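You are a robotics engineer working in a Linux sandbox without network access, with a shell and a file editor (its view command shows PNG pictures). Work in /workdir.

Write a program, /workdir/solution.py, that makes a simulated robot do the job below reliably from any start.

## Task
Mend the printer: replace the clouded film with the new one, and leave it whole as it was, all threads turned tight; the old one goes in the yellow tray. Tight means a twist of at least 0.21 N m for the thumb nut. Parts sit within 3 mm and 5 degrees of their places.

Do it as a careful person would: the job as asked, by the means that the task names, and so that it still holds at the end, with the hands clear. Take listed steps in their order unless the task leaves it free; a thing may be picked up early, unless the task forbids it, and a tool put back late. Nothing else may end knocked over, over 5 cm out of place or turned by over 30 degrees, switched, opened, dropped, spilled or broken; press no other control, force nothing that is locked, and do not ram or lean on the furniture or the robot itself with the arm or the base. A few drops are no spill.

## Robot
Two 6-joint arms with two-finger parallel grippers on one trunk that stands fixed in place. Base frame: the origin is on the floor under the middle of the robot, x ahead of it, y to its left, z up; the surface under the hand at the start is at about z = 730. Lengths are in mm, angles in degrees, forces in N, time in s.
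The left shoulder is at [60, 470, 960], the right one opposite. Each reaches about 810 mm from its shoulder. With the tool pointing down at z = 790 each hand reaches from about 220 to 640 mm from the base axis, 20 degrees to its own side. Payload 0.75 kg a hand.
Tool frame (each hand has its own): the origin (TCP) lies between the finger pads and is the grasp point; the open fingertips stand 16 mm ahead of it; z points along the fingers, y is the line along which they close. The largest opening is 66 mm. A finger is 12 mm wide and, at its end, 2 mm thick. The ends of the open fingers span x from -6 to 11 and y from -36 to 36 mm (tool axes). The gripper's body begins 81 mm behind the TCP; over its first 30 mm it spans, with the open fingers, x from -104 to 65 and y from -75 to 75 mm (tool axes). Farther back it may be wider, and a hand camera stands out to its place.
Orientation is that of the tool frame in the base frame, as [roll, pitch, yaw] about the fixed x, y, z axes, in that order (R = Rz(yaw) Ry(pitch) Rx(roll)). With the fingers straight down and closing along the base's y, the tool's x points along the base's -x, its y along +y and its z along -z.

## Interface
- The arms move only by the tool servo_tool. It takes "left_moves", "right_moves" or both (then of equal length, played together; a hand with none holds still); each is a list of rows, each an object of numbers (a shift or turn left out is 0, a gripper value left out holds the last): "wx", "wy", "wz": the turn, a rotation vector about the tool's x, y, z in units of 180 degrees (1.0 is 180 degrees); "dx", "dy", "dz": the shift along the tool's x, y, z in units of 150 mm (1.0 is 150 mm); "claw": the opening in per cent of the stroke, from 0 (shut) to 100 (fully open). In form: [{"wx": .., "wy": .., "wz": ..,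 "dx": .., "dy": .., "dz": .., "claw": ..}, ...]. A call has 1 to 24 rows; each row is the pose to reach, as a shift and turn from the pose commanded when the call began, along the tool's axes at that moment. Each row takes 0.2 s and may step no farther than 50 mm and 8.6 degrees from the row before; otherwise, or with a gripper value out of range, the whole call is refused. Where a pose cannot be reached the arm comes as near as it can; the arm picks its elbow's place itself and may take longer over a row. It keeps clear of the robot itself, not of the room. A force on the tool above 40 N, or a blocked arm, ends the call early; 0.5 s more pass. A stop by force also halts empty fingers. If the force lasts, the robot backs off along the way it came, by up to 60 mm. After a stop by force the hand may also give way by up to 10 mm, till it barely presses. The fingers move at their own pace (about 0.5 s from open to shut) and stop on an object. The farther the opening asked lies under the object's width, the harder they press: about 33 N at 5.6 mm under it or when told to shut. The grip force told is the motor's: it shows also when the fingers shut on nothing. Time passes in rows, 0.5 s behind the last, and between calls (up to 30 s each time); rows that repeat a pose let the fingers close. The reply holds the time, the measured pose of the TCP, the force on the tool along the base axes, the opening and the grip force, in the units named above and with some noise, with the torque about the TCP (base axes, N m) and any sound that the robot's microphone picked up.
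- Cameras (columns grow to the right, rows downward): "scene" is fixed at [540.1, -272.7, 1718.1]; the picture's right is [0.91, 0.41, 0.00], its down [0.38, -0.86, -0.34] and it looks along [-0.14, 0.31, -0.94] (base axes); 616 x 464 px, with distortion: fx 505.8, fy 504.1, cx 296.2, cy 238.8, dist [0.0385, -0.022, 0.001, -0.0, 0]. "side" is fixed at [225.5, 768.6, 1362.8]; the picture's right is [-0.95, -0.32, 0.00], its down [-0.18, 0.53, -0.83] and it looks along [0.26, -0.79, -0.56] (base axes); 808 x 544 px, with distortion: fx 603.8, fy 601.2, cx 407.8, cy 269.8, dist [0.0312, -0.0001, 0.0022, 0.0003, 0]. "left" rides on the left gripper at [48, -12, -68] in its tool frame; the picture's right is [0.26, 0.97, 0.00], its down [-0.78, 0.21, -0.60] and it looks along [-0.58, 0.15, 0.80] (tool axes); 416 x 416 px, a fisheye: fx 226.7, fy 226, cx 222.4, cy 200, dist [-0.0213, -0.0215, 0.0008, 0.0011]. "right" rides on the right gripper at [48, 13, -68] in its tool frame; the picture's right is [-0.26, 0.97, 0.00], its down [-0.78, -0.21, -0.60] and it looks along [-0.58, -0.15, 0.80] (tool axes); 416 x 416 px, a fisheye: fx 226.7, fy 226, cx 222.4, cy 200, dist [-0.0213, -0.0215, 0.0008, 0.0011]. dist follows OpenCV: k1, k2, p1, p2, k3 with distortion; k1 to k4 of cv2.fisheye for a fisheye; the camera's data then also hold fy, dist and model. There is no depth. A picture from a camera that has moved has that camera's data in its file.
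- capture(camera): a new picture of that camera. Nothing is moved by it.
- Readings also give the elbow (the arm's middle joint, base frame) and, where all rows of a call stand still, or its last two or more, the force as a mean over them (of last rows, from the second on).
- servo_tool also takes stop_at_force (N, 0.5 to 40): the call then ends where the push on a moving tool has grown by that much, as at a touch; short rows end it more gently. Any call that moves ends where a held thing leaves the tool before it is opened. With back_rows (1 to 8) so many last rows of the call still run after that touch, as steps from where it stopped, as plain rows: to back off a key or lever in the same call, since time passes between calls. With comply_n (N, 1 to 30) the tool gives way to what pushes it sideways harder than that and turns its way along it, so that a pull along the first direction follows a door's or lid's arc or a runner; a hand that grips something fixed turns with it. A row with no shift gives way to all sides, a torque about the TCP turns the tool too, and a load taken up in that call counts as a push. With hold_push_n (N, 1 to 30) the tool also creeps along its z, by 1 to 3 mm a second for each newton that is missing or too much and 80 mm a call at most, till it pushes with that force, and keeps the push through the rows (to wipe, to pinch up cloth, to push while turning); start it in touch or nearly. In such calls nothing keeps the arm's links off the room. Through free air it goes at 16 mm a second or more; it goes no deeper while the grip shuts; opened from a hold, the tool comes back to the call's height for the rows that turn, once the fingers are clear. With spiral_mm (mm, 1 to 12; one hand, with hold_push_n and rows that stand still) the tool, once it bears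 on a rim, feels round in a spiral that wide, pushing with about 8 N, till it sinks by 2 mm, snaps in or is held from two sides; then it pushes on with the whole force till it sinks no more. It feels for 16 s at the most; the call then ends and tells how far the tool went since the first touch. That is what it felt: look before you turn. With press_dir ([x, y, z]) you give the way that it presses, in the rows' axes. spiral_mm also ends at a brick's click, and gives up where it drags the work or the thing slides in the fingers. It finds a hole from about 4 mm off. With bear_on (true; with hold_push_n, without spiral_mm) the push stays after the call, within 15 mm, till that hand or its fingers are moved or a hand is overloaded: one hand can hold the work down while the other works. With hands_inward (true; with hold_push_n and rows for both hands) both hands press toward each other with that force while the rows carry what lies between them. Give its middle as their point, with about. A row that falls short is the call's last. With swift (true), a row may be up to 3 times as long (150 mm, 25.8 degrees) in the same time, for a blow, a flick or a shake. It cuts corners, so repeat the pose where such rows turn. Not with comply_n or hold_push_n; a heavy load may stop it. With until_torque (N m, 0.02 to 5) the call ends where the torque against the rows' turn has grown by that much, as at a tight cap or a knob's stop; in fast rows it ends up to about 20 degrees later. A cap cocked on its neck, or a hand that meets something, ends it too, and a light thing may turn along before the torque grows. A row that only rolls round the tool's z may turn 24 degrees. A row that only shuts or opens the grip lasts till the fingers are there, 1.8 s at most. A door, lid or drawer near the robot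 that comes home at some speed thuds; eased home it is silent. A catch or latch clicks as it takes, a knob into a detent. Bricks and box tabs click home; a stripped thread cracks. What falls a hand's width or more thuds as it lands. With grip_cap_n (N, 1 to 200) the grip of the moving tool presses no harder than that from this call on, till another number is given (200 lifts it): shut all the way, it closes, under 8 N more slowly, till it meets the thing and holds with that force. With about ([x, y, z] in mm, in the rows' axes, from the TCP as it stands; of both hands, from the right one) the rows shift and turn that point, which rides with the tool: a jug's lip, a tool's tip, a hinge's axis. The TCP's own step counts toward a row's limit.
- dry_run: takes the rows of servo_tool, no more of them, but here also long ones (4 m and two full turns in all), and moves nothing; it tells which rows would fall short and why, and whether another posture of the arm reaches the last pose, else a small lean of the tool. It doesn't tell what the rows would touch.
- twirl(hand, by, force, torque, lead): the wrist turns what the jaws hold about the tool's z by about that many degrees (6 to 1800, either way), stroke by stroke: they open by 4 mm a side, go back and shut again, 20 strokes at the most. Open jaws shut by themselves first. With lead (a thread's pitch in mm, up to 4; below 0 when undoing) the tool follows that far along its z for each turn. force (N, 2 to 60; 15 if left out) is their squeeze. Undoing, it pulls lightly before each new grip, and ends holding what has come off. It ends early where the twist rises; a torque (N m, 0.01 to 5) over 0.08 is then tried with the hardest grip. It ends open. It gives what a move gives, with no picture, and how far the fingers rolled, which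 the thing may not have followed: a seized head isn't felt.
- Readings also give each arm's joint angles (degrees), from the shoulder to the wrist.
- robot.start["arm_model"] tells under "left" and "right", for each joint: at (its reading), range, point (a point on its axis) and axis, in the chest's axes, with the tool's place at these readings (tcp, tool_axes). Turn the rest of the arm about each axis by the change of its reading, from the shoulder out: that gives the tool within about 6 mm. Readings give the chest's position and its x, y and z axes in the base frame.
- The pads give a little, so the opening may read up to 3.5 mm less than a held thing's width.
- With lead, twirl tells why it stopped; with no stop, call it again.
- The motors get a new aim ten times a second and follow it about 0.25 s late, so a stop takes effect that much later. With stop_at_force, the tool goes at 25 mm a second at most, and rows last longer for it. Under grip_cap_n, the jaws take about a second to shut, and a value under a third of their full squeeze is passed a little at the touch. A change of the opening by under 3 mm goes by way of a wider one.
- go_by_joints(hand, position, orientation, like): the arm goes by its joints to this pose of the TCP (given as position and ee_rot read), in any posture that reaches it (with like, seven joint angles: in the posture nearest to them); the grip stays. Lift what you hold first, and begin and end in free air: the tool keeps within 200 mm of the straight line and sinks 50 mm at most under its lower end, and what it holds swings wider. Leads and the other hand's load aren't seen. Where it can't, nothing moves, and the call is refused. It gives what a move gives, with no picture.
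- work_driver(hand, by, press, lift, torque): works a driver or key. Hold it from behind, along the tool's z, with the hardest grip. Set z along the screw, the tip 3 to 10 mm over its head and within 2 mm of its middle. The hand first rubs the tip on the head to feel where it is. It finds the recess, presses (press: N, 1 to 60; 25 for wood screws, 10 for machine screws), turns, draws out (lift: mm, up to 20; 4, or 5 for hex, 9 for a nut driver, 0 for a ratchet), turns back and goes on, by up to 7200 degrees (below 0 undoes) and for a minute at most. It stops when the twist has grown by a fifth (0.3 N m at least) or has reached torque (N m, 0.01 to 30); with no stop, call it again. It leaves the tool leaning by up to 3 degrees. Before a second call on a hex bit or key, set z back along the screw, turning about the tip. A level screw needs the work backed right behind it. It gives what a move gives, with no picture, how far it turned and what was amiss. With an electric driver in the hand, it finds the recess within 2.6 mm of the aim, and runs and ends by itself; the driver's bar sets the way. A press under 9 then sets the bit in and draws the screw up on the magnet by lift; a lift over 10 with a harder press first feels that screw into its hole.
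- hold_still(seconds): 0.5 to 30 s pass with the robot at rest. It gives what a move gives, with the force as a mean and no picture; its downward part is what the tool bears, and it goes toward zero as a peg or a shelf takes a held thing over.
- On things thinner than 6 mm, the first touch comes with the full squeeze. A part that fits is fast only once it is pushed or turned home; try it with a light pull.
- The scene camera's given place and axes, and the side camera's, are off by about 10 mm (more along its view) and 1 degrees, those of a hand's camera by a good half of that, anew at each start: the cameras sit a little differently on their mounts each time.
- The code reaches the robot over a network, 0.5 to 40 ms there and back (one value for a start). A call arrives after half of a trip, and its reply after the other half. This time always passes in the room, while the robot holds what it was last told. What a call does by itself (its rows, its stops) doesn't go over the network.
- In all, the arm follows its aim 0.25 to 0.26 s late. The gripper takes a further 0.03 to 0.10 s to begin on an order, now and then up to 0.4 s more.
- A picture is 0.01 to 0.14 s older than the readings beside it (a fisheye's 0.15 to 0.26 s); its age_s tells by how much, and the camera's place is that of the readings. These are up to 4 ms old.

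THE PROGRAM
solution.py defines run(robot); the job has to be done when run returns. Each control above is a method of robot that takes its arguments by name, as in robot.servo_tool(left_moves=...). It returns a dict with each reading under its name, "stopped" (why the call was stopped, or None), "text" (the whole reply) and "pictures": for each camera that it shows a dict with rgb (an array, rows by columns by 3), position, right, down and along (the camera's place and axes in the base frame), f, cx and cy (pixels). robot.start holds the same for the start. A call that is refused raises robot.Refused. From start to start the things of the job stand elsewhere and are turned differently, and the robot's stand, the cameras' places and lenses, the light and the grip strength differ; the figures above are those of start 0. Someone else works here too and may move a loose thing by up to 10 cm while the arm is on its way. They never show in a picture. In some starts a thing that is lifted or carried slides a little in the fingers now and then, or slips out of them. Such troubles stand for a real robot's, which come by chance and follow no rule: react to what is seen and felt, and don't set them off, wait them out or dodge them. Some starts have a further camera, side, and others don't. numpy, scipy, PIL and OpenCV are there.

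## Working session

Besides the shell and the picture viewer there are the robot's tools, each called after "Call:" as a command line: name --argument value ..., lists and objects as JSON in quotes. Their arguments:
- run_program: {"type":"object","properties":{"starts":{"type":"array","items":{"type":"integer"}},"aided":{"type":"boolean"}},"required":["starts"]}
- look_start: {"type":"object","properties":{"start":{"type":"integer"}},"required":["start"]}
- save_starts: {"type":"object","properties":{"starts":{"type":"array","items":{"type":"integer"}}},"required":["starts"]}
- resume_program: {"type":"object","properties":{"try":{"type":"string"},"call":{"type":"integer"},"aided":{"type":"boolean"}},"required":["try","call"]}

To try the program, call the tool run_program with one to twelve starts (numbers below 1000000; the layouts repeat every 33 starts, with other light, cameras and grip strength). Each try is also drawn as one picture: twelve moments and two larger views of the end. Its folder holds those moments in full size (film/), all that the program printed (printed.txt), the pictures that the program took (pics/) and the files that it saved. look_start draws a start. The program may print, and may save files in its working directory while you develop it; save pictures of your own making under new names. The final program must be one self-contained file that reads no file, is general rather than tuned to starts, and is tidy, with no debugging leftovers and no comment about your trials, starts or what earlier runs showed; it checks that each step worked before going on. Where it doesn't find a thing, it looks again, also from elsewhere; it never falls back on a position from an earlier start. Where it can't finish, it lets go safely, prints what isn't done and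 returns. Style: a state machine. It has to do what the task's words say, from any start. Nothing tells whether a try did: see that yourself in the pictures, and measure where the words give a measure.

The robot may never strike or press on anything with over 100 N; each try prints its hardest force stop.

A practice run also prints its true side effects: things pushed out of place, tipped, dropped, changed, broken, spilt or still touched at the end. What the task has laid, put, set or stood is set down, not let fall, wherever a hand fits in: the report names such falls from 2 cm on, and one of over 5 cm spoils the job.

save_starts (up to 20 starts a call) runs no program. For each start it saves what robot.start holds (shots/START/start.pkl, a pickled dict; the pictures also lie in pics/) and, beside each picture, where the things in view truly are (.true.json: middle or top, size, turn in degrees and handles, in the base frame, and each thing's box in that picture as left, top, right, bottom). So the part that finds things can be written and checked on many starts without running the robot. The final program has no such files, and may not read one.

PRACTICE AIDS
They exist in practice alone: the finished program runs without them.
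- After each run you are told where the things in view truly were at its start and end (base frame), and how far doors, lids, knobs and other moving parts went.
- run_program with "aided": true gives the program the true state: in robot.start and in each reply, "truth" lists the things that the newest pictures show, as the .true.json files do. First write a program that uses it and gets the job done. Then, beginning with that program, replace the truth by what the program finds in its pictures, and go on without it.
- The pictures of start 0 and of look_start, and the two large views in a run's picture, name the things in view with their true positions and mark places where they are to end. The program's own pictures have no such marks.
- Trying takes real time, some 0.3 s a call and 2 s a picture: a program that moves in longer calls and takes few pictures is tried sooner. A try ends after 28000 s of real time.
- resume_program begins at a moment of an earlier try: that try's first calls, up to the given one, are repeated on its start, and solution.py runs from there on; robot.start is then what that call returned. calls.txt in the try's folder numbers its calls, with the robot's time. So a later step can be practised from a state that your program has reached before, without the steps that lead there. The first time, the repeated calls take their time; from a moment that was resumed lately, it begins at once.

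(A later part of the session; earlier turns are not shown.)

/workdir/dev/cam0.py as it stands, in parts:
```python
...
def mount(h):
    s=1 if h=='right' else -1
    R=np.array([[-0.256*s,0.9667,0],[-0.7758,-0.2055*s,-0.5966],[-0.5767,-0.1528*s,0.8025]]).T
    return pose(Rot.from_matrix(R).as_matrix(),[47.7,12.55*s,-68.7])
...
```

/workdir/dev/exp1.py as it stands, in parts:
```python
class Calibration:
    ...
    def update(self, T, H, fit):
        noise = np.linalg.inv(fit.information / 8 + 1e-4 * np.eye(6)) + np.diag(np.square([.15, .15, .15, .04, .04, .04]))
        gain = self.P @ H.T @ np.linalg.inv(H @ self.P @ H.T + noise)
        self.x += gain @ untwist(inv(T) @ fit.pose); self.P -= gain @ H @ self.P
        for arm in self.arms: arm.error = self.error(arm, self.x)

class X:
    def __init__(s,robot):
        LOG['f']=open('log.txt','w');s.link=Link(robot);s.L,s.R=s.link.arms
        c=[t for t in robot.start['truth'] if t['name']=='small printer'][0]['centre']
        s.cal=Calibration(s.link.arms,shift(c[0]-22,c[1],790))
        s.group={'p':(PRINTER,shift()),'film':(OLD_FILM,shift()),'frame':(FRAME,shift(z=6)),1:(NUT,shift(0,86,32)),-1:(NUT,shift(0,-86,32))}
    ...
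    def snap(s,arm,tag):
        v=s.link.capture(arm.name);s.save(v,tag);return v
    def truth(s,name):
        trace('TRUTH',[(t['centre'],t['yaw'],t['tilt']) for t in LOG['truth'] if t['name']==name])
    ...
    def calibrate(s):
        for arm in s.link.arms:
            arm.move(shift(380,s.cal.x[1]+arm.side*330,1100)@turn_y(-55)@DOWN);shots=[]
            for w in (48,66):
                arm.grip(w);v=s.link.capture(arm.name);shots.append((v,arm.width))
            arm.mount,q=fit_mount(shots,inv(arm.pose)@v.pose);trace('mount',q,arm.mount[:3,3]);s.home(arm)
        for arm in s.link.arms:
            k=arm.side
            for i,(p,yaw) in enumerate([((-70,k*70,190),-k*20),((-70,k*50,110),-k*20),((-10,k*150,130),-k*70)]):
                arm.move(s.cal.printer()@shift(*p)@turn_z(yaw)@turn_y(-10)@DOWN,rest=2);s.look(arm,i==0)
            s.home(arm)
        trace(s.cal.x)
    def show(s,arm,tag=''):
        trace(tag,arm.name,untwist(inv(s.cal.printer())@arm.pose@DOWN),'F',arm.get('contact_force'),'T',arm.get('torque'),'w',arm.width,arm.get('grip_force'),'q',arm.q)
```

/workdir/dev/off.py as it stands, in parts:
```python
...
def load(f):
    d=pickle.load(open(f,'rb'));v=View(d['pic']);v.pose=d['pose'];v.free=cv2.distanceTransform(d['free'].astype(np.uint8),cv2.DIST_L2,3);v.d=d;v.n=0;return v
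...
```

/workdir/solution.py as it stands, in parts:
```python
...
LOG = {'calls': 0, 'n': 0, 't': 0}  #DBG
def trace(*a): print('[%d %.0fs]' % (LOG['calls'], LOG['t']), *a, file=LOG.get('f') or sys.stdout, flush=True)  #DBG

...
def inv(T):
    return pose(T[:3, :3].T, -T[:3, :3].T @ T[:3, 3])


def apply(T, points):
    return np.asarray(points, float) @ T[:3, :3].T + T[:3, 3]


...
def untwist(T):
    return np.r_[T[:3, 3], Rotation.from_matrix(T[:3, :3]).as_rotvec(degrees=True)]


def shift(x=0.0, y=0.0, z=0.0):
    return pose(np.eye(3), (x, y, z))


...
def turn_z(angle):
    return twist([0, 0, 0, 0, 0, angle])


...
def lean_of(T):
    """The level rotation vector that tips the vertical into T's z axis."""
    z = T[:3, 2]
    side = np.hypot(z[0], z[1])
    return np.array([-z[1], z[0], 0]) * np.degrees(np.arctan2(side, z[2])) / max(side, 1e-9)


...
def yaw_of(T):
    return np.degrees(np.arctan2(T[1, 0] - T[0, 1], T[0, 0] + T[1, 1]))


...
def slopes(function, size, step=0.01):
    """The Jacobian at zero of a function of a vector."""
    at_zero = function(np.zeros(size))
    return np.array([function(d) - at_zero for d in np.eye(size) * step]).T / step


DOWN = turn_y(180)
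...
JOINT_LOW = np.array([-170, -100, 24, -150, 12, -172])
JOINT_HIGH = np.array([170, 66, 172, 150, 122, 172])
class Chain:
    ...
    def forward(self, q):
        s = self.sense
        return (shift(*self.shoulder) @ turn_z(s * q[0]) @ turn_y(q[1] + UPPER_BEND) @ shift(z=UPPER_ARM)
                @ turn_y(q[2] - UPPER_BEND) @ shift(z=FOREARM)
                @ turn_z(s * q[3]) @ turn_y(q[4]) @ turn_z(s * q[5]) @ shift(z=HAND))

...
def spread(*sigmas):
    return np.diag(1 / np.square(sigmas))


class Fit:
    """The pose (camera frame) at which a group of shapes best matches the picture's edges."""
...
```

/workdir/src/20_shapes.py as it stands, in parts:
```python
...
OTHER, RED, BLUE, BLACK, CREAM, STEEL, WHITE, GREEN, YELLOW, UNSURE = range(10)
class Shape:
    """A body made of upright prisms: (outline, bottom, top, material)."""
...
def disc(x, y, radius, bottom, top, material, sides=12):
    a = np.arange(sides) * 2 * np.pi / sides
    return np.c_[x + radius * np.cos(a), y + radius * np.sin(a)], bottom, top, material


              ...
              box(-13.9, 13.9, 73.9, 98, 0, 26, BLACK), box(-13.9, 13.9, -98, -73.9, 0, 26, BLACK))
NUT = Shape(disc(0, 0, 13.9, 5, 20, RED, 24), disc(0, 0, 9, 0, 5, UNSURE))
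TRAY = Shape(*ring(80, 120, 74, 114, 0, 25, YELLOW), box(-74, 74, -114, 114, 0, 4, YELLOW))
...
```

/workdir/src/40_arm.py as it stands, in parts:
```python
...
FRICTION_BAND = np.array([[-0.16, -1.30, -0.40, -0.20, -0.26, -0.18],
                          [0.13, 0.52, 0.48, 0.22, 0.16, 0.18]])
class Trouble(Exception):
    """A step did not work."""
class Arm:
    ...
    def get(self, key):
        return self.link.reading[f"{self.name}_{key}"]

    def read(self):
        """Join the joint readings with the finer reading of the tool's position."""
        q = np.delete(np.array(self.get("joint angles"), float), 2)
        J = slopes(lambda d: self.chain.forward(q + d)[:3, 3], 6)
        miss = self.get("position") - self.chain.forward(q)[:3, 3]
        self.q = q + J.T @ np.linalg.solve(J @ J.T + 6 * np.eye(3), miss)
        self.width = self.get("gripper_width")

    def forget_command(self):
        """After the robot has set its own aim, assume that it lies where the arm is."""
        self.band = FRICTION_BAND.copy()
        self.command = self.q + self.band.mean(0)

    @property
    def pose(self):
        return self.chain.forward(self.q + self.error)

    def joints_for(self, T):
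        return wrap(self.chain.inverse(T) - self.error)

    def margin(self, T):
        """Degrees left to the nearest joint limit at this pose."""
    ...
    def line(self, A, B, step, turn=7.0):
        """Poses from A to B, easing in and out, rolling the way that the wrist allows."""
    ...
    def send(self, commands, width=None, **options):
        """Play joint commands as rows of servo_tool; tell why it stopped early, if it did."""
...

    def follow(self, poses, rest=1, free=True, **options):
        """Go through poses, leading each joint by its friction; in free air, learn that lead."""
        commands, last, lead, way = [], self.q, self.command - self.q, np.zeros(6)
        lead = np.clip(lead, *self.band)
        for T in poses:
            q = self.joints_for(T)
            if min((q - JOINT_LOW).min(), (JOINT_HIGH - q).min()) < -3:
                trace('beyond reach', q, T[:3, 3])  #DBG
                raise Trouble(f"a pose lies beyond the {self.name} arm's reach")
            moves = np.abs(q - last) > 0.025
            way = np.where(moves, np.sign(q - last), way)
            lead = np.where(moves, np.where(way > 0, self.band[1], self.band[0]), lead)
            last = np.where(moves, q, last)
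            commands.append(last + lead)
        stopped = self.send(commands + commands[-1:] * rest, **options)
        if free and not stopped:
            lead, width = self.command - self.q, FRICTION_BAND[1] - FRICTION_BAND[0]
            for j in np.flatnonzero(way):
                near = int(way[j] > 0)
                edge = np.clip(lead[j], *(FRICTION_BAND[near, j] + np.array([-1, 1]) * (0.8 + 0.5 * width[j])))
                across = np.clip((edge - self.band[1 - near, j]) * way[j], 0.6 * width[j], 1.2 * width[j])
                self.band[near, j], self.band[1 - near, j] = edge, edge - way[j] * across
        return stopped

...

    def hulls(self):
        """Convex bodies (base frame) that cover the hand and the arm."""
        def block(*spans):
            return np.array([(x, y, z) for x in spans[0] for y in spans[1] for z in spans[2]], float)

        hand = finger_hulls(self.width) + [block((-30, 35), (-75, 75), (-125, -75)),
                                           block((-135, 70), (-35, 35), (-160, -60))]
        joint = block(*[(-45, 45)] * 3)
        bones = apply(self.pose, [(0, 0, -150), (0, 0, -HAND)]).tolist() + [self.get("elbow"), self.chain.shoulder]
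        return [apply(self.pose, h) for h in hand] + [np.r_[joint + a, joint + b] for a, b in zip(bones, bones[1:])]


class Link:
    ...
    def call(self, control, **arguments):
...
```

View /workdir/tmp/m.png

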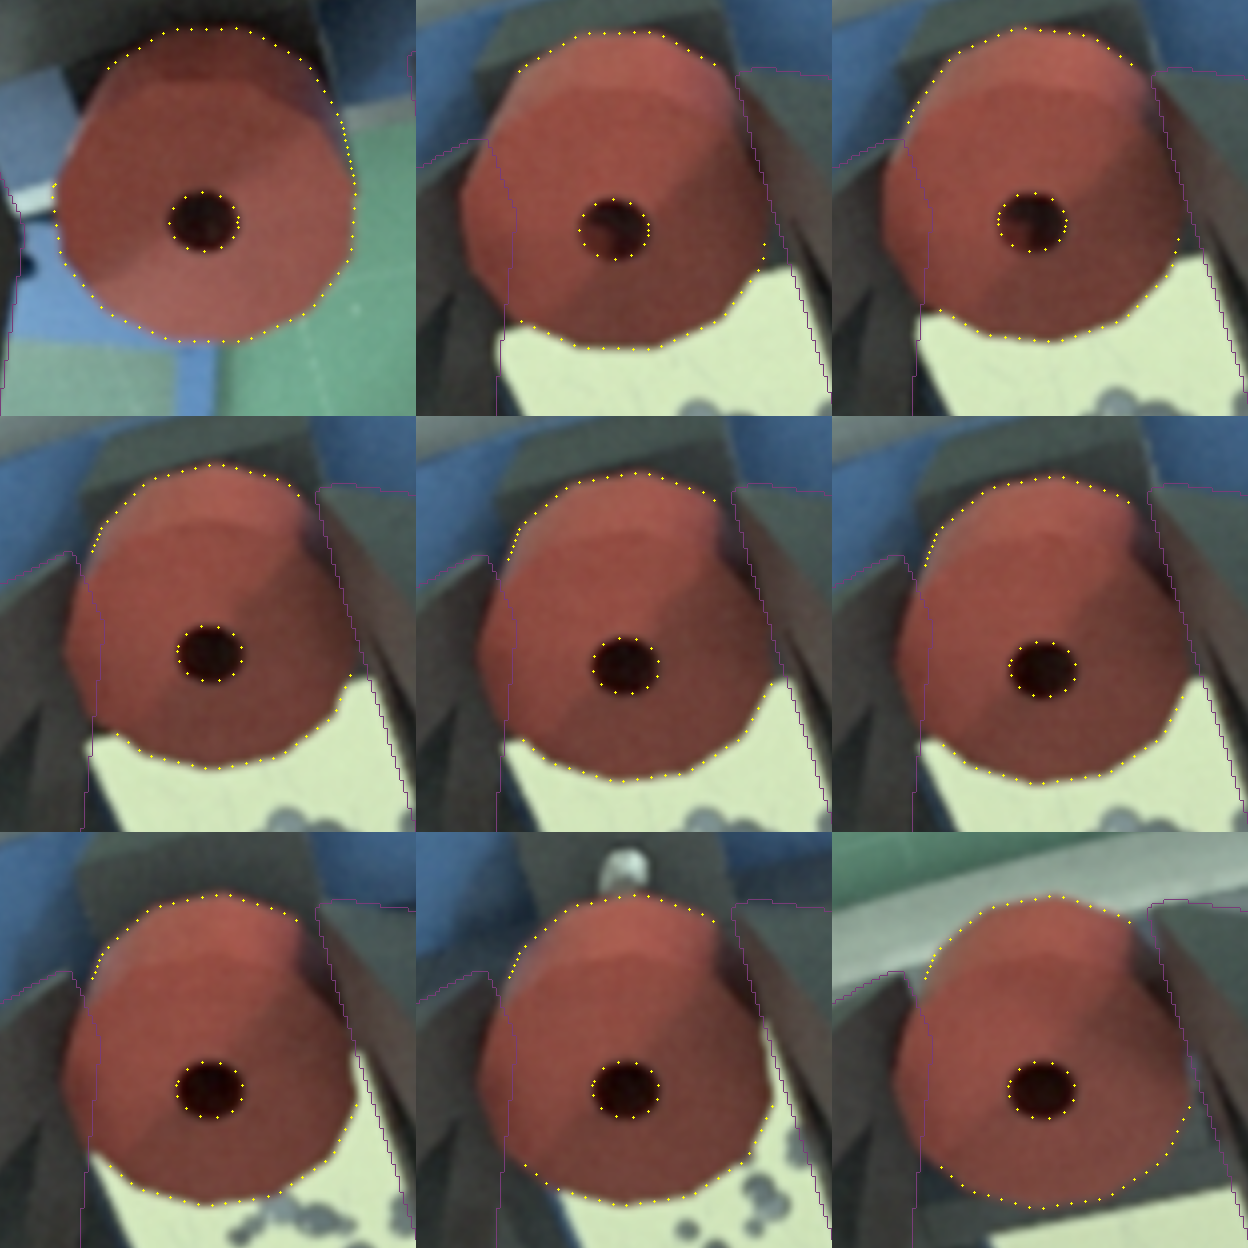

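```bash
cd /workdir && python3 - <<'EOF'
import re
s=open('src/40_arm.py').read()
a=s.index('    def forget_command');b=s.index('    @property')
s=s[:a]+'''    def forget_command(self):
        """After the robot has set its own aim, assume that it lies where the arm is."""
        self.command = self.q + FRICTION_BAND.mean(0)

'''+s[b:]
a=s.index('    def follow');b=s.index('    def hulls')
s=s[:a]+'''    def drive(self, path, rest=1, free=True, **options):
        """Go through joint angles, leading each joint by its friction; in free air, learn where the command is."""
        commands, last, way = [], self.q, np.zeros(6)
        lead = FRICTION_BAND.mean(0)
        for q in path:
            if min((q - JOINT_LOW).min(), (JOINT_HIGH - q).min()) < -3:
                trace('beyond reach', q, self.chain.forward(q)[:3, 3])  #DBG
                raise Trouble(f"a pose lies beyond the {self.name} arm's reach")
            moves = np.abs(q - last) > 0.025
            way = np.where(moves, np.sign(q - last), way)
            lead = np.where(moves, np.where(way > 0, FRICTION_BAND[1], FRICTION_BAND[0]), lead)
            last = np.where(moves, q, last)
            commands.append(last + lead)
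        stopped = self.send(commands + commands[-1:] * rest, **options)
        if free and not stopped:
            self.command = self.command + 0.7 * (self.q - last)
        return stopped

    def follow(self, poses, **options):
        return self.drive([self.joints_for(T) for T in poses], **options)

    def move(self, *targets, step=35.0, **options):
        poses = [self.pose]
        for T in targets:
            poses += self.line(poses[-1], T, step)
        return self.follow(poses[1:], **options)

    def settle(self, T, within=0.4, point=(0, 0, 0), tries=4):
        """Creep up on a pose in free air; the wrist, which sticks least, makes the last small steps."""
        def miss(q):
            A = self.chain.forward(q + self.error)
            return np.r_[apply(A, point) - apply(T, point), untwist(A @ inv(T))[3:]]

        weights = np.array([1, 1, 0.15, 0.4, 0.4, 1])
        for _ in range(tries):
            left = miss(self.q)
            trace('   settle', left)  #DBG
            if np.abs(left * weights).max() < within:
                return
            J = slopes(lambda d: miss(self.q + np.r_[0, 0, 0, d]), 3)
            change = -np.linalg.lstsq(J * weights[:, None], left * weights, rcond=None)[0]
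            if np.abs((left + J @ change) * weights).max() < 0.85 * within:
                self.drive([self.q + np.r_[0, 0, 0, change]], rest=0)
            else:
                self.move(T, rest=0)

    def grip(self, width, rest=0, **options):
        return self.drive([self.q], rest=rest, free=False, width=width, **options)

'''+s[b:]
open('src/40_arm.py','w').write(s)
s=open('src/20_shapes.py').read()
s=s.replace("NUT = Shape(disc(0, 0, 13.9, 5, 20, RED, 24), disc(0, 0, 9, 0, 5, UNSURE))","NUT = Shape(disc(0, 0, 14, 5, 20, RED), disc(0, 0, 9, 0, 5, UNSURE), disc(0, 0, 3.1, 19, 20.02, BLACK))")
open('src/20_shapes.py','w').write(s)
s=open('dev/exp1.py').read()
s=s.replace("arm.grip(w);v=","arm.grip(w,rest=2);v=").replace("c=[t for t in robot.start['truth'] if t['name']=='small printer'][0]['centre']","c=([t for t in robot.start.get('truth') or [] if t['name']=='small printer']+[{'centre':(0,0,0)}])[0]['centre']")
s+='''    def store(s,**k): pickle.dump(dict(x=s.cal.x,P=s.cal.P,arms=[(b.mount,b.error,b.command) for b in s.link.arms],**k),open('state.pkl','wb'))
    def restore(s,f):
        d=pickle.load(open('/workdir/runs/'+f+'/state.pkl','rb'));s.cal.x,s.cal.P=d['x'],d['P']
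        for b,t in zip(s.link.arms,d['arms']): b.mount,b.error,b.command=t[:3]
        return d
def about(c,angle,rise=0): return shift(c[0],c[1],rise)@turn_z(angle)@shift(-c[0],-c[1])
'''
open('dev/exp1.py','w').write(s)
EOF
cat > dev/run8.py <<'EOF'
def run(robot):
    print(list(robot.start))
    if 'arm_model' not in robot.start or 'left_position' not in robot.start:
        robot.start['arm_model']=pickle.load(open('/workdir/shots/5/start.pkl','rb'))['arm_model'];robot.start.update(robot.hold_still(seconds=0.5))
    s=X(robot);s.restore('007_start5');a=s.R;P=s.cal.printer;del s.group[-1]
    held=shift(-1.4,0,22)@DOWN@turn_z(162-90.7)
    def seenut():
        nonlocal held
        v=s.snap(a,'nut');f=max((Fit(v,[(NUT,shift())],inv(a.mount)@held@turn_z(y),spread(3,3,3,2,2,10)) for y in (0,15)),key=lambda f:f.count);held=a.mount@f.pose
        trace('nut',round(f.quality,2),untwist(inv(P())@a.pose@held)[:3],'tilt',lean_of(a.pose@held),'in hand',held[:3,3]);s.truth('thumb nut')
    seenut()
    def N(x,y,z,yaw): 
        return P()@shift(x,-86+y,z)@turn_z(yaw)@DOWN@shift(*-held[:3,3])
    Y=190
    a.move(N(0,0,60,Y),rest=2);seenut()
    for dx,dy in ((6,0),(0,2.5),(-1.5,0),(0,0)):
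        a.move(N(dx,dy,50,Y),step=8);a.settle(N(dx,dy,50,Y),point=held[:3,3])
        for z in (46,43,40,37,34):
            a.move(N(dx,dy,z,Y),free=False);trace('aim',dx,dy,z,'at',(inv(P())@a.pose@held)[:3,3],a.get('contact_force'))
            if (inv(P())@a.pose@held)[2,3]-z>4:break
        seenut()
        if dx or dy: a.move(shift(z=14)@a.pose,step=6)
    c=(P()@shift(0,-86))[:3,3]
    def G(yaw,z=0): return P()@shift(0,-86,32+23+z)@turn_z(yaw)@DOWN
    def roll(q6,dz=0,pace=23,**k):
        q1=a.joints_for(shift(z=dz)@a.pose)
        if dz: a.drive([q1],rest=0,free=False)
        total=a.chain.sense*(q6-a.q[5]);n=int(abs(total)/pace)+1
        r=s.link.call('servo_tool',right_moves=[{'wz':float(total*min(i+1,n)/n/180)} for i in range(n)],**k)
        a.command[5]=a.q[5]
        if r['stopped']: a.forget_command()
        return r['stopped']
    z=6
    for i in range(9):
        st=roll(a.q[5]+160,dz=-2,until_torque=0.2) or roll(min(a.q[5]+165,165),until_torque=0.2);z=max(z-.9,0)
        s.show(a,'turned');seenut()
        if st: break
        a.grip(42);roll(0);roll(-165);s.show(a,'back')
        T=G(yaw_of(inv(P())@a.pose@DOWN),z);a.settle(T,within=.6);a.grip(0,grip_cap_n=20);s.show(a,'grip')
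    s.store()
    for i in range(10):
        roll(a.q[5]+6,pace=3);s.show(a,'more');s.link.call('hold_still',seconds=1);s.show(a,'held')
        if i%2: seenut()
EOF
cat src/[1-4]*.py dev/exp1.py dev/run8.py > solution.py
```

```text
(no output)
```

Call:
resume_program --try "runs/007_start5" --call 158 --aided true

```text
start 5: the program ran to its end; ended at 429 s after 159 calls; force stops 0; side effects: vat nut is still touched; picture: runs/008_start5/film.png
truly, at the start (base frame, mm): new film middle [277.0, -194.0, 740.0], turned -110.0 degrees; vat frame middle [383.0, 25.0, 809.0], turned -90.0 degrees; thumb nut middle [383.0, 111.0, 832.0], turned -90.0 degrees; thumb nut middle [383.0, -61.0, 832.0], turned -90.0 degrees; clouded film middle [373.0, 25.0, 800.0], turned -90.0 degrees; yellow tray top [355.0, 275.0, 734.0], turned -90.0 degrees; small printer middle [405.0, 25.0, 837.0], turned -90.0 degrees; yellow tray middle [355.0, 275.0, 742.0], turned -90.0 degrees; vat film leaflet middle [660.0, 206.0, 863.0], turned -101.0 degrees
truly, at the end (base frame, mm): new film middle [277.0, -194.0, 740.0], turned -110.0 degrees; vat frame middle [372.0, 43.0, 809.0], turned -99.0 degrees; thumb nut middle [386.0, 128.0, 832.0], turned -99.0 degrees; thumb nut middle [358.0, -41.0, 832.0], turned 136.0 degrees; clouded film middle [362.0, 45.0, 800.0], turned -99.0 degrees; yellow tray top [355.0, 275.0, 734.0], turned -90.0 degrees; small printer middle [394.0, 40.0, 837.0], turned -99.0 degrees; yellow tray middle [355.0, 275.0, 742.0], turned -90.0 degrees; vat film leaflet middle [661.0, 206.0, 863.0], turned -100.0 degrees; sealed resin bottle middle [740.0, -200.0, 822.0], turned -98.0 degrees
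truly, parts that move: brown parts box right side turns from 90 (shut) to 0 (open) degrees: 0 at the start, 0 to 0 on the way, 0 at the end; brown parts box right front ear turns from 90 (shut) to 0 (open) degrees: -0 at the start, -0 to -0 on the way, -0 at the end; brown parts box right back ear turns from 90 (shut) to 0 (open) degrees: 0 at the start, 0 to 0 on the way, 0 at the end; brown parts box right lid wing turns from 90 (shut) to 0 (open) degrees: 0 at the start, 0 to 0 on the way, 0 at the end
['stopped', 'text', 'time', 'left_position', 'left_ee_rot', 'left_contact_force', 'left_mean force', 'left_torque', 'left_gripper_width', 'left_grip_force', 'left_joint angles', 'left_elbow', 'right_position', 'right_ee_rot', 'right_contact_force', 'right_mean force', 'right_torque', 'right_gripper_width', 'right_grip_force', 'right_joint angles', 'right_elbow', "right joints allow a turn about the tool's z of", 'chest position', 'chest axes', 'truth', 'pictures', 'arm_model']
```

```bash
cd /workdir && ls runs && cut -c1-200 runs/008*/log.txt | head -190
```

```text
003_start0
004_start1
004_start3
004_start7
005_start15
005_start19
005_start5
006_start5
007_start5
008_start5
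[1 0s] nut 1.0 [  -0.41 -121.36   64.42] tilt [0.4  0.58 0.  ] in hand [-1.39 -0.08 21.71]
[1 0s] TRUTH [([383.0, 111.0, 832.0], -90.0, 0), ([383.0, -96.0, 863.0], 72.0, 1)]
[3 249s] nut 1.0 [ -7.95 -73.91  50.91] tilt [0.06 2.14 0.  ] in hand [-1.45  0.05 21.82]
[3 249s] TRUTH [([383.0, 111.0, 832.0], -90.0, 0), ([375.0, -49.0, 850.0], 172.0, 2)]
[4 250s]    settle [-1.38  2.43 -2.14  0.21 -0.2   0.49]
[5 251s]    settle [ 0.39  0.73 -2.16 -0.22 -0.69  0.01]
[6 252s]    settle [ 0.28  0.06 -2.02 -0.42 -0.66  0.05]
[7 253s] aim 6 0 46 at [  4.53 -84.98  43.88] [0.9, 2.7, 4.7]
[8 254s] aim 6 0 43 at [  4.75 -85.6   42.05] [-6.5, -7.6, 5.2]
[9 255s] aim 6 0 40 at [  5.64 -85.07  42.32] [-3.4, -3.0, 9.8]
[10 256s] aim 6 0 37 at [  6.35 -84.53  41.9 ] [0.0, -0.2, 13.0]
[11 256s] nut 1.0 [  6.46 -84.35  42.09] tilt [-0.07  1.01  0.  ] in hand [-1.31 -0.11 21.63]
[11 256s] TRUTH [([383.0, 111.0, 832.0], -90.0, 0), ([389.0, -59.0, 841.0], 171.0, 1)]
[13 259s]    settle [-2.05 -0.77 -3.76 -0.25  0.18  0.1 ]
[14 259s]    settle [-0.85 -0.57  0.03 -0.2   0.14  0.01]
[15 260s]    settle [ 0.82 -0.37  0.26 -0.13 -0.28  0.1 ]
[16 261s]    settle [ 0.37  0.09  0.28  0.   -0.14  0.03]
[17 262s] aim 0 2.5 46 at [ -0.93 -83.09  46.69] [2.0, 2.5, 2.7]
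[18 263s] aim 0 2.5 43 at [  0.69 -81.42  47.68] [-11.8, -13.4, 1.1]
[19 263s] nut 1.0 [  0.59 -81.27  47.85] tilt [0.65 1.71 0.  ] in hand [-1.37 -0.27 21.46]
[19 263s] TRUTH [([383.0, 111.0, 832.0], -90.0, 0), ([384.0, -56.0, 847.0], 171.0, 1)]
[21 266s]    settle [-0.71 -0.23 -1.13  0.2  -0.04 -0.11]
[22 267s]    settle [ 0.24 -0.67 -0.9   0.17 -0.27  0.03]
[23 267s]    settle [ 0.52  0.35 -0.61  0.4  -0.34  0.  ]
[24 268s]    settle [-0.65 -0.   -0.59  0.32 -0.03 -0.07]
[26 270s] aim -1.5 0 46 at [ -1.14 -84.81  50.37] [-12.1, -16.3, -0.9]
[27 270s] nut 1.0 [ -1.25 -84.86  50.27] tilt [0.54 2.03 0.  ] in hand [-1.49 -0.24 21.57]
[27 270s] TRUTH [([383.0, 111.0, 832.0], -90.0, 0), ([382.0, -60.0, 849.0], 172.0, 1)]
[29 273s]    settle [ 1.05 -0.58  4.62  0.18 -0.43 -0.19]
[30 274s]    settle [-0.27  1.51  2.14  0.27 -0.22  0.01]
[31 275s]    settle [ 0.11  0.6   1.92 -0.11 -0.17  0.36]
[32 275s]    settle [ 0.26  0.28  1.91 -0.12 -0.18  0.13]
[33 276s] aim 0 0 46 at [ -0.1  -87.02  46.26] [0.7, 3.0, 4.9]
[34 277s] aim 0 0 43 at [ -0.86 -87.72  42.45] [3.1, 3.2, 5.9]
[35 278s] aim 0 0 40 at [  0.39 -86.47  41.14] [-10.5, -15.0, 1.8]
[36 279s] aim 0 0 37 at [  0.02 -86.13  39.16] [-5.1, -7.8, 5.5]
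[37 280s] aim 0 0 34 at [  0.15 -85.99  39.05] [3.6, 5.3, 13.0]
[38 280s] nut 1.0 [  0.31 -86.    38.97] tilt [0.43 0.87 0.  ] in hand [-1.33 -0.21 21.64]
[38 280s] TRUTH [([383.0, 111.0, 832.0], -90.0, 0), ([383.0, -61.0, 838.0], 172.0, 0)]
[41 285s] turned right [   0.52  -85.17   59.6     0.45    0.23 -110.24] F [-3.4, -3.9, 3.6] T [-0.11, -0.14, 0.04] w 26.5 18.4 q [ 52.51  40.09  70.13  -1.6   68.63 165.  ]
[42 285s] nut 1.0 [  0.05 -86.3   38.09] tilt [-0.57  0.19  0.  ] in hand [-1.39 -0.07 21.5 ]
[42 285s] TRUTH [([383.0, 111.0, 832.0], -90.0, 0), ([383.0, -61.0, 837.0], -128.0, 0)]
[45 290s] back right [   0.46  -85.93   59.71    0.17    0.33 -140.44] F [-5.3, -6.3, -1.8] T [0.14, -0.2, -0.02] w 42.5 0.0 q [  52.43   40.08   70.12   -1.52   68.83 -164.9 ]
[45 290s]    settle [ 0.46  0.07 -0.39  0.28 -0.04  0.  ]
[46 292s] grip right [   0.59  -86.28   59.81    0.14    0.21 -140.23] F [-3.4, -4.9, -1.3] T [0.27, -0.19, 0.02] w 26.5 17.8 q [  52.42   40.08   70.11   -1.59   68.91 -165.1 ]
[49 297s] turned right [   0.43  -86.11   58.75    0.38    0.17 -104.38] F [2.2, 2.9, 6.6] T [-0.02, 0.14, -0.02] w 26.5 17.6 q [ 52.46  40.04  70.4   -1.62  68.48 159.1 ]
[50 297s] nut 1.0 [  0.48 -86.16  37.44] tilt [-0.81  0.1   0.  ] in hand [-0.17  0.03 21.31]
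[50 297s] TRUTH [([383.0, 111.0, 832.0], -90.0, 0), ([383.0, -61.0, 836.0], -93.0, 0)]
[53 303s] back right [   0.89  -86.1    59.02    0.46    0.41 -140.24] F [2.9, 2.1, -0.6] T [0.07, -0.08, -0.05] w 42.5 0.1 q [  52.41   40.     70.41   -1.6    68.4  -165.1 ]
[53 303s]    settle [ 0.89 -0.11 -0.18  0.41 -0.23  0.  ]
[54 304s]    settle [-0.24 -0.5  -0.42  0.29  0.11  0.23]
[55 305s] grip right [  -0.46  -86.86   58.9    -0.25    0.38 -139.97] F [-6.1, -6.1, -0.1] T [0.07, -0.31, 0.01] w 26.5 19.1 q [  52.37   40.06   70.33   -1.31   68.9  -165.5 ]
[58 310s] turned right [   0.1   -87.31   57.94    0.1     0.21 -104.01] F [0.4, 0.4, 7.6] T [-0.2, -0.28, 0.08] w 26.5 18.8 q [ 52.37  40.03  70.57  -1.51  68.55 158.6 ]
[59 310s] nut 1.0 [  0.33 -86.2   36.48] tilt [-0.7  0.4  0. ] in hand [ 1.06 -0.01 21.47]
[59 310s] TRUTH [([383.0, 111.0, 832.0], -90.0, 0), ([383.0, -61.0, 835.0], -57.0, 0)]
[62 315s] back right [  -0.11  -87.85   57.31   -0.16    0.31 -141.01] F [-7.0, -8.5, -2.8] T [0.21, -0.28, 0.04] w 42.5 0.0 q [  52.31   40.04   70.69   -1.4    68.52 -164.5 ]
[62 315s]    settle [-0.12 -1.85 -0.99  0.19  0.19  0.  ]
[63 316s]    settle [-1.19  0.16 -0.72  0.69  0.51  0.5 ]
[64 316s]    settle [ 1.53  0.03 -0.62  0.71 -0.23  0.09]
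[65 317s]    settle [ 0.39 -0.49 -0.58  0.5   0.06 -0.03]
[66 318s] grip right [   0.11  -86.54   57.74   -0.04    0.67 -140.78] F [-1.8, -4.2, 0.5] T [0.11, 0.29, 0.01] w 26.9 17.7 q [  52.31   40.08   70.52   -1.2    68.42 -164.8 ]
[69 324s] turned right [   0.27  -86.75   56.26    0.27    0.69 -104.97] F [0.6, 1.4, 6.6] T [-0.26, -0.09, 0.07] w 26.9 17.9 q [ 52.25  40.09  70.8   -1.12  68.   159.3 ]
[70 324s] nut 1.0 [  0.37 -86.09  35.37] tilt [-0.23  0.24  0.  ] in hand [ 0.46  0.05 20.89]
[70 324s] TRUTH [([383.0, 111.0, 832.0], -90.0, 0), ([383.0, -61.0, 834.0], -23.0, 0)]
[73 329s] back right [  -0.3   -86.61   56.01   -0.14    0.92 -140.81] F [0.1, -1.0, -0.5] T [-0.01, 0.15, -0.05] w 41.7 0.1 q [  52.26   40.13   70.79   -0.98   68.08 -164.9 ]
[73 329s]    settle [-0.31 -0.61 -1.39  0.63  0.33 -0.  ]
[74 329s]    settle [-0.86 -0.03 -1.21  0.85  0.5   0.68]
[75 330s]    settle [ 0.32  0.21 -1.12  0.92  0.2   0.34]
[76 331s] grip right [   0.96  -85.83   56.35    0.3     1.17 -140.45] F [-3.8, -4.8, 0.1] T [0.22, -0.2, -0.03] w 26.9 19.5 q [  52.21   40.11   70.75   -1.     67.74 -165.3 ]
[79 336s] turned right [   0.56  -85.76   54.56    0.71    1.05 -104.79] F [-2.9, -3.8, 4.7] T [0.02, -0.1, 0.02] w 26.9 19.1 q [ 52.21  40.11  71.13  -0.89  67.22 159.  ]
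[80 336s] nut 1.0 [  0.36 -86.15  34.57] tilt [-0.14  0.11  0.  ] in hand [-0.79  0.03 19.98]
[80 336s] TRUTH [([383.0, 111.0, 832.0], -90.0, 0), ([383.0, -61.0, 833.0], 13.0, 0)]
[83 341s] back right [   0.67  -85.74   54.17    0.44    1.39 -140.8 ] F [-1.4, -0.9, -1.2] T [0.14, 0.0, -0.05] w 42.1 0.0 q [  52.21   40.13   71.16   -0.9    67.13 -165.  ]
[83 341s]    settle [ 0.67  0.26 -2.33  1.12  0.04 -0.  ]
[84 342s]    settle [-0.56 -0.4  -2.11  0.95  0.4   0.62]
[85 342s]    settle [ 0.66  0.06 -1.95  1.08  0.06  0.29]
[86 343s]    settle [-0.25  0.08 -1.7   1.03  0.35  0.03]
[87 344s] grip right [   0.78  -86.37   54.78    0.28    1.27 -140.64] F [2.0, 4.2, 1.4] T [-0.47, -0.03, 0.0] w 26.9 18.0 q [  52.16   40.11   71.09   -0.91   67.39 -165.2 ]
[90 349s] turned right [   0.26  -86.09   52.82    1.04    0.9  -104.64] F [0.5, 1.6, 7.2] T [-0.03, -0.02, 0.0] w 26.9 18.3 q [ 52.29  39.99  71.71  -1.1   66.52 159.  ]
[91 349s] nut 1.0 [  0.35 -86.05  33.73] tilt [-0.51 -0.18  0.  ] in hand [-0.34  0.11 19.09]
[91 349s] TRUTH [([383.0, 111.0, 832.0], -90.0, 0), ([383.0, -61.0, 833.0], 50.0, 0)]
[94 355s] back right [   0.23  -87.     51.61    0.82    1.17 -140.22] F [-0.1, 0.3, -0.4] T [-0.22, 0.15, -0.01] w 42.1 0.0 q [  52.27   39.97   71.99   -1.21   66.3  -165.4 ]
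[94 355s]    settle [ 0.23 -1.   -3.99  1.06 -0.29  0.  ]
[95 355s]    settle [ 0.17  0.65 -0.39  0.11 -0.23  0.45]
[96 356s]    settle [ 0.08 -1.08 -0.28 -0.45 -0.15  0.15]
[97 357s]    settle [-0.28  1.22  0.03  0.2  -0.06 -0.02]
[99 359s] grip right [   0.47  -86.12   54.81    0.41   -0.5  -140.16] F [-4.3, -4.7, -0.4] T [0.34, -0.29, 0.02] w 26.5 18.3 q [  52.67   40.55   70.25   -2.21   68.41 -164.7 ]
[102 364s] turned right [   0.43  -77.35   54.04    2.34    0.35 -102.49] F [9.0, 17.1, 1.8] T [-0.11, 0.32, 0.36] w 22.2 17.1 q [ 53.14  40.62  70.31  -1.89  66.3  158.  ]
[103 364s] nut 0.04 [ -0.88 -78.82  36.97] tilt [-0.06 -1.51  0.  ] in hand [-2.25 -1.26 16.98]
[103 364s] TRUTH [([383.0, 109.0, 832.0], -90.0, 0), ([382.0, -63.0, 832.0], 145.0, 0)]
[106 369s] back right [  35.25 -104.25   56.46    4.63   -1.29 -141.32] F [16.5, -9.6, 2.3] T [-0.23, -0.07, -0.29] w 39.8 0.1 q [  49.28   40.39   70.3    -4.51   66.01 -166.  ]
[106 369s]    settle [ 35.13 -18.48   1.46   0.22  -3.67   0.  ]
[107 371s]    settle [ 2.66  0.37  1.71  0.16 -0.29  1.98]
[108 372s]    settle [-0.42  0.2   1.58  0.13  0.58  0.74]
[109 372s]    settle [-0.43 -1.31 -0.54 -0.14  0.44  0.34]
[111 374s] grip right [  -0.85  -87.59   53.98   -0.83    0.13 -141.65] F [4.1, 5.9, -0.8] T [-0.06, 0.12, -0.06] w 18.7 0.1 q [  52.33   40.6    70.33   -1.23   68.82 -163.9 ]
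[114 379s] turned right [  -2.37  -88.63   48.74   -1.11    0.34 -106.17] F [-0.4, 0.4, 2.9] T [-0.19, 0.22, -0.02] w 0.0 0.1 q [ 52.35  40.92  70.81  -1.12  68.4  160.6 ]
[115 379s] nut 0.0 [ -4.49 -90.54  31.8 ] tilt [-1.9   0.94  0.  ] in hand [-2.25 -1.26 16.98]
[115 379s] TRUTH [([391.0, 132.0, 832.0], -85.0, 0), ([407.0, -39.0, 832.0], 151.0, 0)]
[118 384s] back right [  17.42 -103.17   51.36    0.07   -1.24 -142.13] F [4.6, -1.1, -0.2] T [0.13, -0.21, 0.1] w 41.7 0.6 q [  50.16   40.68   70.71   -2.58   68.32 -165.1 ]
[118 384s]    settle [ 17.31 -17.28  -3.64  -0.88  -0.35   0.  ]
[119 384s]    settle [-1.45  0.19 -1.86  0.07  0.41  0.7 ]
[120 385s]    settle [ 1.02 -0.19 -1.72 -0.02 -0.25  0.3 ]
[121 386s]    settle [ 0.2  -0.52 -2.4  -0.06 -0.09 -0.03]
[122 387s] grip right [  -0.02  -87.31   53.29   -0.14   -0.41 -142.23] F [-1.1, -1.8, -1.0] T [-0.13, 0.2, -0.02] w 18.3 0.0 q [  52.52   40.65   70.38   -1.9    68.51 -162.9 ]
[125 392s] turned right [  -1.21  -88.32   49.53   -0.64   -0.4  -106.4 ] F [-0.2, 0.4, 2.5] T [-0.3, 0.17, 0.0] w 0.0 3.0 q [ 52.55  40.89  70.7   -1.88  68.3  161.3 ]
[126 392s] nut 0.0 [ -3.13 -90.3   32.58] tilt [-2.17  0.24  0.  ] in hand [-2.25 -1.26 16.98]
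[126 392s] TRUTH [([391.0, 134.0, 832.0], -86.0, 0), ([402.0, -38.0, 832.0], 149.0, 0)]
[129 397s] back right [  17.95  -92.12   56.77    2.65   -0.4  -142.51] F [14.1, 3.6, -2.0] T [0.46, -0.08, -0.49] w 41.0 0.1 q [  51.08   40.64   69.7    -3.11   67.38 -163.6 ]
[129 397s]    settle [17.91 -6.23  1.77  0.34 -2.01 -0.  ]
[130 398s]    settle [16.35 -7.52  2.63  0.07 -1.67  0.26]
[131 399s]    settle [15.63 -7.63  2.66  0.02 -1.49 -0.56]
[132 400s]    settle [12.12 -8.16  2.49 -0.17 -0.85 -1.09]
[134 402s] grip right [ -10.79  -81.47   56.55   -1.21    0.52 -140.98] F [18.0, 8.5, 3.5] T [0.04, 0.21, -0.09] w 0.0 0.1 q [  53.45   40.22   70.51   -0.78   69.1  -163.6 ]
[135 403s] more right [ -11.6   -82.06   56.72   -1.58    0.35 -146.29] F [13.0, 1.6, 3.0] T [0.23, -0.33, 0.08] w 0.0 0.1 q [  53.46   40.18   70.55   -0.72   69.35 -158.3 ]
[136 404s] held right [ -11.69  -82.14   56.72   -1.6     0.33 -146.39] F [13.3, 1.9, 2.5] T [-0.04, -0.04, 0.02] w 0.0 0.2 q [  53.46   40.18   70.56   -0.71   69.36 -158.2 ]
[137 405s] more right [ -12.16  -82.73   56.57   -1.78    0.15 -152.48] F [16.3, 8.6, 4.6] T [0.0, 0.23, 0.0] w 0.0 0.0 q [  53.46   40.12   70.7    -0.71   69.4  -152.1 ]
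[138 407s] held right [ -12.19  -82.78   56.53   -1.69    0.08 -152.52] F [16.0, 6.3, 3.9] T [-0.11, 0.34, -0.03] w 0.0 0.0 q [  53.49   40.09   70.75   -0.8    69.35 -152.  ]
[139 407s] nut 0.0 [-15.13 -82.76  39.6 ] tilt [-1.31  2.35  0.  ] in hand [-2.25 -1.26 16.98]
[139 407s] TRUTH [([386.0, 128.0, 832.0], -99.0, 0), ([358.0, -42.0, 832.0], 135.0, 0)]
[140 408s] more right [ -12.63  -83.25   56.63   -1.83   -0.24 -158.35] F [12.7, 0.5, 3.9] T [0.4, -0.04, 0.04] w 0.0 0.2 q [  53.53   40.07   70.78   -0.89   69.5  -146.1 ]
[141 410s] held right [ -12.62  -83.34   56.62   -1.84   -0.26 -158.56] F [12.0, 0.3, 4.2] T [0.11, 0.18, -0.03] w 0.0 0.1 q [  53.53   40.06   70.79   -0.89   69.51 -145.9 ]
[142 411s] more right [ -13.04  -83.7    56.51   -1.9    -0.61 -163.96] F [13.0, 2.3, 7.6] T [0.08, -0.2, 0.21] w 0.0 0.1 q [  53.58   40.06   70.81   -1.01   69.63 -140.4 ]
[143 412s] held right [ -13.03  -84.06   56.55   -1.94   -0.6  -164.2 ] F [12.8, 1.2, 6.0] T [-0.22, 0.22, 0.07] w 0.0 0.0 q [  53.55   40.01   70.91   -0.98   69.6  -140.2 ]
[144 412s] nut 0.0 [-15.91 -83.63  39.63] tilt [-1.42  2.6   0.  ] in hand [-2.25 -1.26 16.98]
[144 412s] TRUTH [([386.0, 128.0, 832.0], -99.0, 0), ([358.0, -42.0, 832.0], 135.0, 0)]
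[145 414s] more right [ -13.41  -84.52   56.45   -2.12   -0.88 -169.9 ] F [7.6, -5.2, 4.9] T [0.32, -0.16, 0.12] w 0.0 0.0 q [  53.55   40.01   70.94   -0.98   69.73 -134.5 ]
[146 415s] held right [ -13.44  -84.83   56.34   -2.14   -0.93 -170.11] F [6.4, -4.5, 3.5] T [0.03, -0.07, 0.1] w 0.0 0.1 q [  53.53   39.98   71.01   -0.99   69.71 -134.3 ]
[147 416s] more right [ -14.16  -85.33   56.65   -2.5    -1.28 -176.34] F [1.7, -11.5, 3.1] T [0.29, -0.24, 0.12] w 0.0 0.1 q [  53.53   39.96   70.98   -0.89   70.   -128.1 ]
[148 418s] held right [ -14.13  -85.28   56.65   -2.52   -1.3  -176.44] F [2.4, -12.9, 3.0] T [0.18, -0.26, 0.09] w 0.0 0.1 q [  53.53   39.99   70.94   -0.89   70.04 -128.  ]
[149 418s] nut 0.0 [-16.92 -84.42  39.73] tilt [-1.41  3.09  0.  ] in hand [-2.25 -1.26 16.98]
[149 418s] TRUTH [([386.0, 128.0, 832.0], -99.0, 0), ([358.0, -42.0, 832.0], 135.0, 0)]
[150 419s] more right [-14.65 -85.53  56.64   2.56   1.62 177.76] F [6.5, -7.2, 5.8] T [0.41, -0.12, 0.09] w 0.0 0.1 q [  53.57   39.98   70.96   -0.91   70.16 -122.2 ]
[151 420s] held right [-14.66 -85.68  56.63   2.44   1.7  177.52] F [6.4, -6.4, 5.0] T [0.14, 0.1, 0.04] w 0.0 0.1 q [  53.59   39.95   71.01   -1.     70.13 -121.9 ]
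[152 422s] more right [-15.33 -85.97  56.55   2.37   1.86 171.75] F [11.9, 1.4, 8.6] T [-0.41, 0.13, 0.2] w 0.0 0.0 q [  53.63   39.89   71.14   -0.99   70.14 -116.1 ]
[153 423s] held right [-15.38 -85.94  56.55   2.34   1.83 171.55] F [11.9, -0.1, 8.6] T [-0.32, 0.26, 0.1] w 0.0 0.0 q [  53.63   39.87   71.18   -0.99   70.1  -115.9 ]
[154 423s] nut 0.0 [-17.9  -84.68  39.61] tilt [-1.3  3.2  0. ] in hand [-2.25 -1.26 16.98]
[154 423s] TRUTH [([386.0, 128.0, 832.0], -99.0, 0), ([358.0, -42.0, 832.0], 135.0, 0)]
[155 424s] more right [-15.57 -86.03  56.6    2.2    1.91 165.96] F [6.3, -6.9, 7.8] T [0.28, -0.36, 0.24] w 0.0 0.0 q [  53.64   39.84   71.22   -0.98   70.1  -110.3 ]
[156 426s] held right [-15.65 -86.11  56.59   2.22   1.94 165.76] F [7.3, -6.5, 6.6] T [-0.01, 0.02, 0.12] w 0.0 0.0 q [  53.64   39.83   71.24   -0.98   70.12 -110.1 ]
[157 427s] more right [-15.94 -86.4   56.65   2.09   2.05 160.17] F [2.0, -10.6, 7.8] T [0.28, -0.38, 0.21] w 0.0 0.1 q [  53.65   39.78   71.32   -0.98   70.13 -104.5 ]
[158 428s] held right [-16.08 -86.51  56.68   2.23   2.08 159.81] F [0.9, -11.3, 5.7] T [0.15, -0.14, 0.1] w 0.0 0.1 q [  53.62   39.79   71.3    -0.89   70.21 -104.2 ]
[159 428s] nut 0.0 [-18.29 -84.89  39.72] tilt [-1.05  3.38  0.  ] in hand [-2.25 -1.26 16.98]
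[159 428s] TRUTH [([386.0, 128.0, 832.0], -99.0, 0), ([358.0, -41.0, 832.0], 136.0, 0)]
```

```bash
cd /workdir && grep -n " 35[0-9]\.\| 36[0-5]\." runs/008_start5/calls.txt; cat > dev/run9.py <<'EOF'
def run(robot):
    s=X(robot);s.restore('007_start5');a=s.R;P=s.cal.printer;a.forget_command()
    def roll(total,pace=23,rest=0,**k):
        n=int(abs(total)/pace)+1
        r=s.link.call('servo_tool',right_moves=[{'wz':float(total*min(i+1,n)/n/180)} for i in range(n+rest)],**k)
        return r['stopped']
    def tell(tag):
        t=[a.get('torque')[2]];
        for i in range(2): s.link.call('hold_still',seconds=0.5);t.append(a.get('torque')[2])
        s.link.call('capture',camera='right')
        trace(tag,'q6',round(a.q[5],1),'Tz',t,'w',a.width,a.get('grip_force'),(inv(P())@a.pose)[:3,3],[(t['centre'],t['yaw']) for t in LOG['truth'] if t['name']=='thumb nut'][-1])
    s.link.call('servo_tool',right_moves=[{'claw':0}],grip_cap_n=200);tell('grip')
    roll(200);tell('fast')
    for i in range(18):
        roll(6,pace=6,until_torque=0.05);tell('step')
    for i in range(4):
        roll(-6,pace=6);tell('undo')
EOF
cat src/[1-4]*.py dev/exp1.py dev/run9.py > solution.py
```

```text
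250:250 350.5 s servo_tool
251:251 352.5 s servo_tool
252:252 354.6 s servo_tool
253:253 355.3 s servo_tool
254:254 356.1 s servo_tool
255:255 356.9 s servo_tool
256:256 357.6 s servo_tool
257:257 358.8 s servo_tool
258:258 359.6 s servo_tool
259:259 361.6 s servo_tool
260:260 364.5 s servo_tool
261:261 364.6 s capture
262:262 365.4 s servo_tool
```

Call:
resume_program --try "runs/008_start5" --call 257 --aided true

```text
start 5: the program ran to its end; ended at 435 s after 96 calls; force stops 0; side effects: vat nut is still touched; picture: runs/009_start5/film.png
truly, at the start (base frame, mm): new film middle [277.0, -194.0, 740.0], turned -110.0 degrees; vat frame middle [383.0, 25.0, 809.0], turned -90.0 degrees; thumb nut middle [383.0, 111.0, 832.0], turned -90.0 degrees; thumb nut middle [383.0, -61.0, 832.0], turned -90.0 degrees; clouded film middle [373.0, 25.0, 800.0], turned -90.0 degrees; yellow tray top [355.0, 275.0, 734.0], turned -90.0 degrees; small printer middle [405.0, 25.0, 837.0], turned -90.0 degrees; yellow tray middle [355.0, 275.0, 742.0], turned -90.0 degrees; vat film leaflet middle [660.0, 206.0, 863.0], turned -101.0 degrees
truly, at the end (base frame, mm): new film middle [277.0, -194.0, 740.0], turned -110.0 degrees; vat frame middle [383.0, 25.0, 809.0], turned -90.0 degrees; thumb nut middle [383.0, 111.0, 832.0], turned -90.0 degrees; thumb nut middle [383.0, -61.0, 832.0], turned -179.0 degrees; clouded film middle [373.0, 25.0, 800.0], turned -90.0 degrees; yellow tray top [355.0, 275.0, 734.0], turned -90.0 degrees; small printer middle [405.0, 25.0, 837.0], turned -90.0 degrees; yellow tray middle [355.0, 275.0, 742.0], turned -90.0 degrees; vat film leaflet middle [660.0, 206.0, 863.0], turned -101.0 degrees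; sealed resin bottle middle [740.0, -200.0, 822.0], turned -98.0 degrees
```

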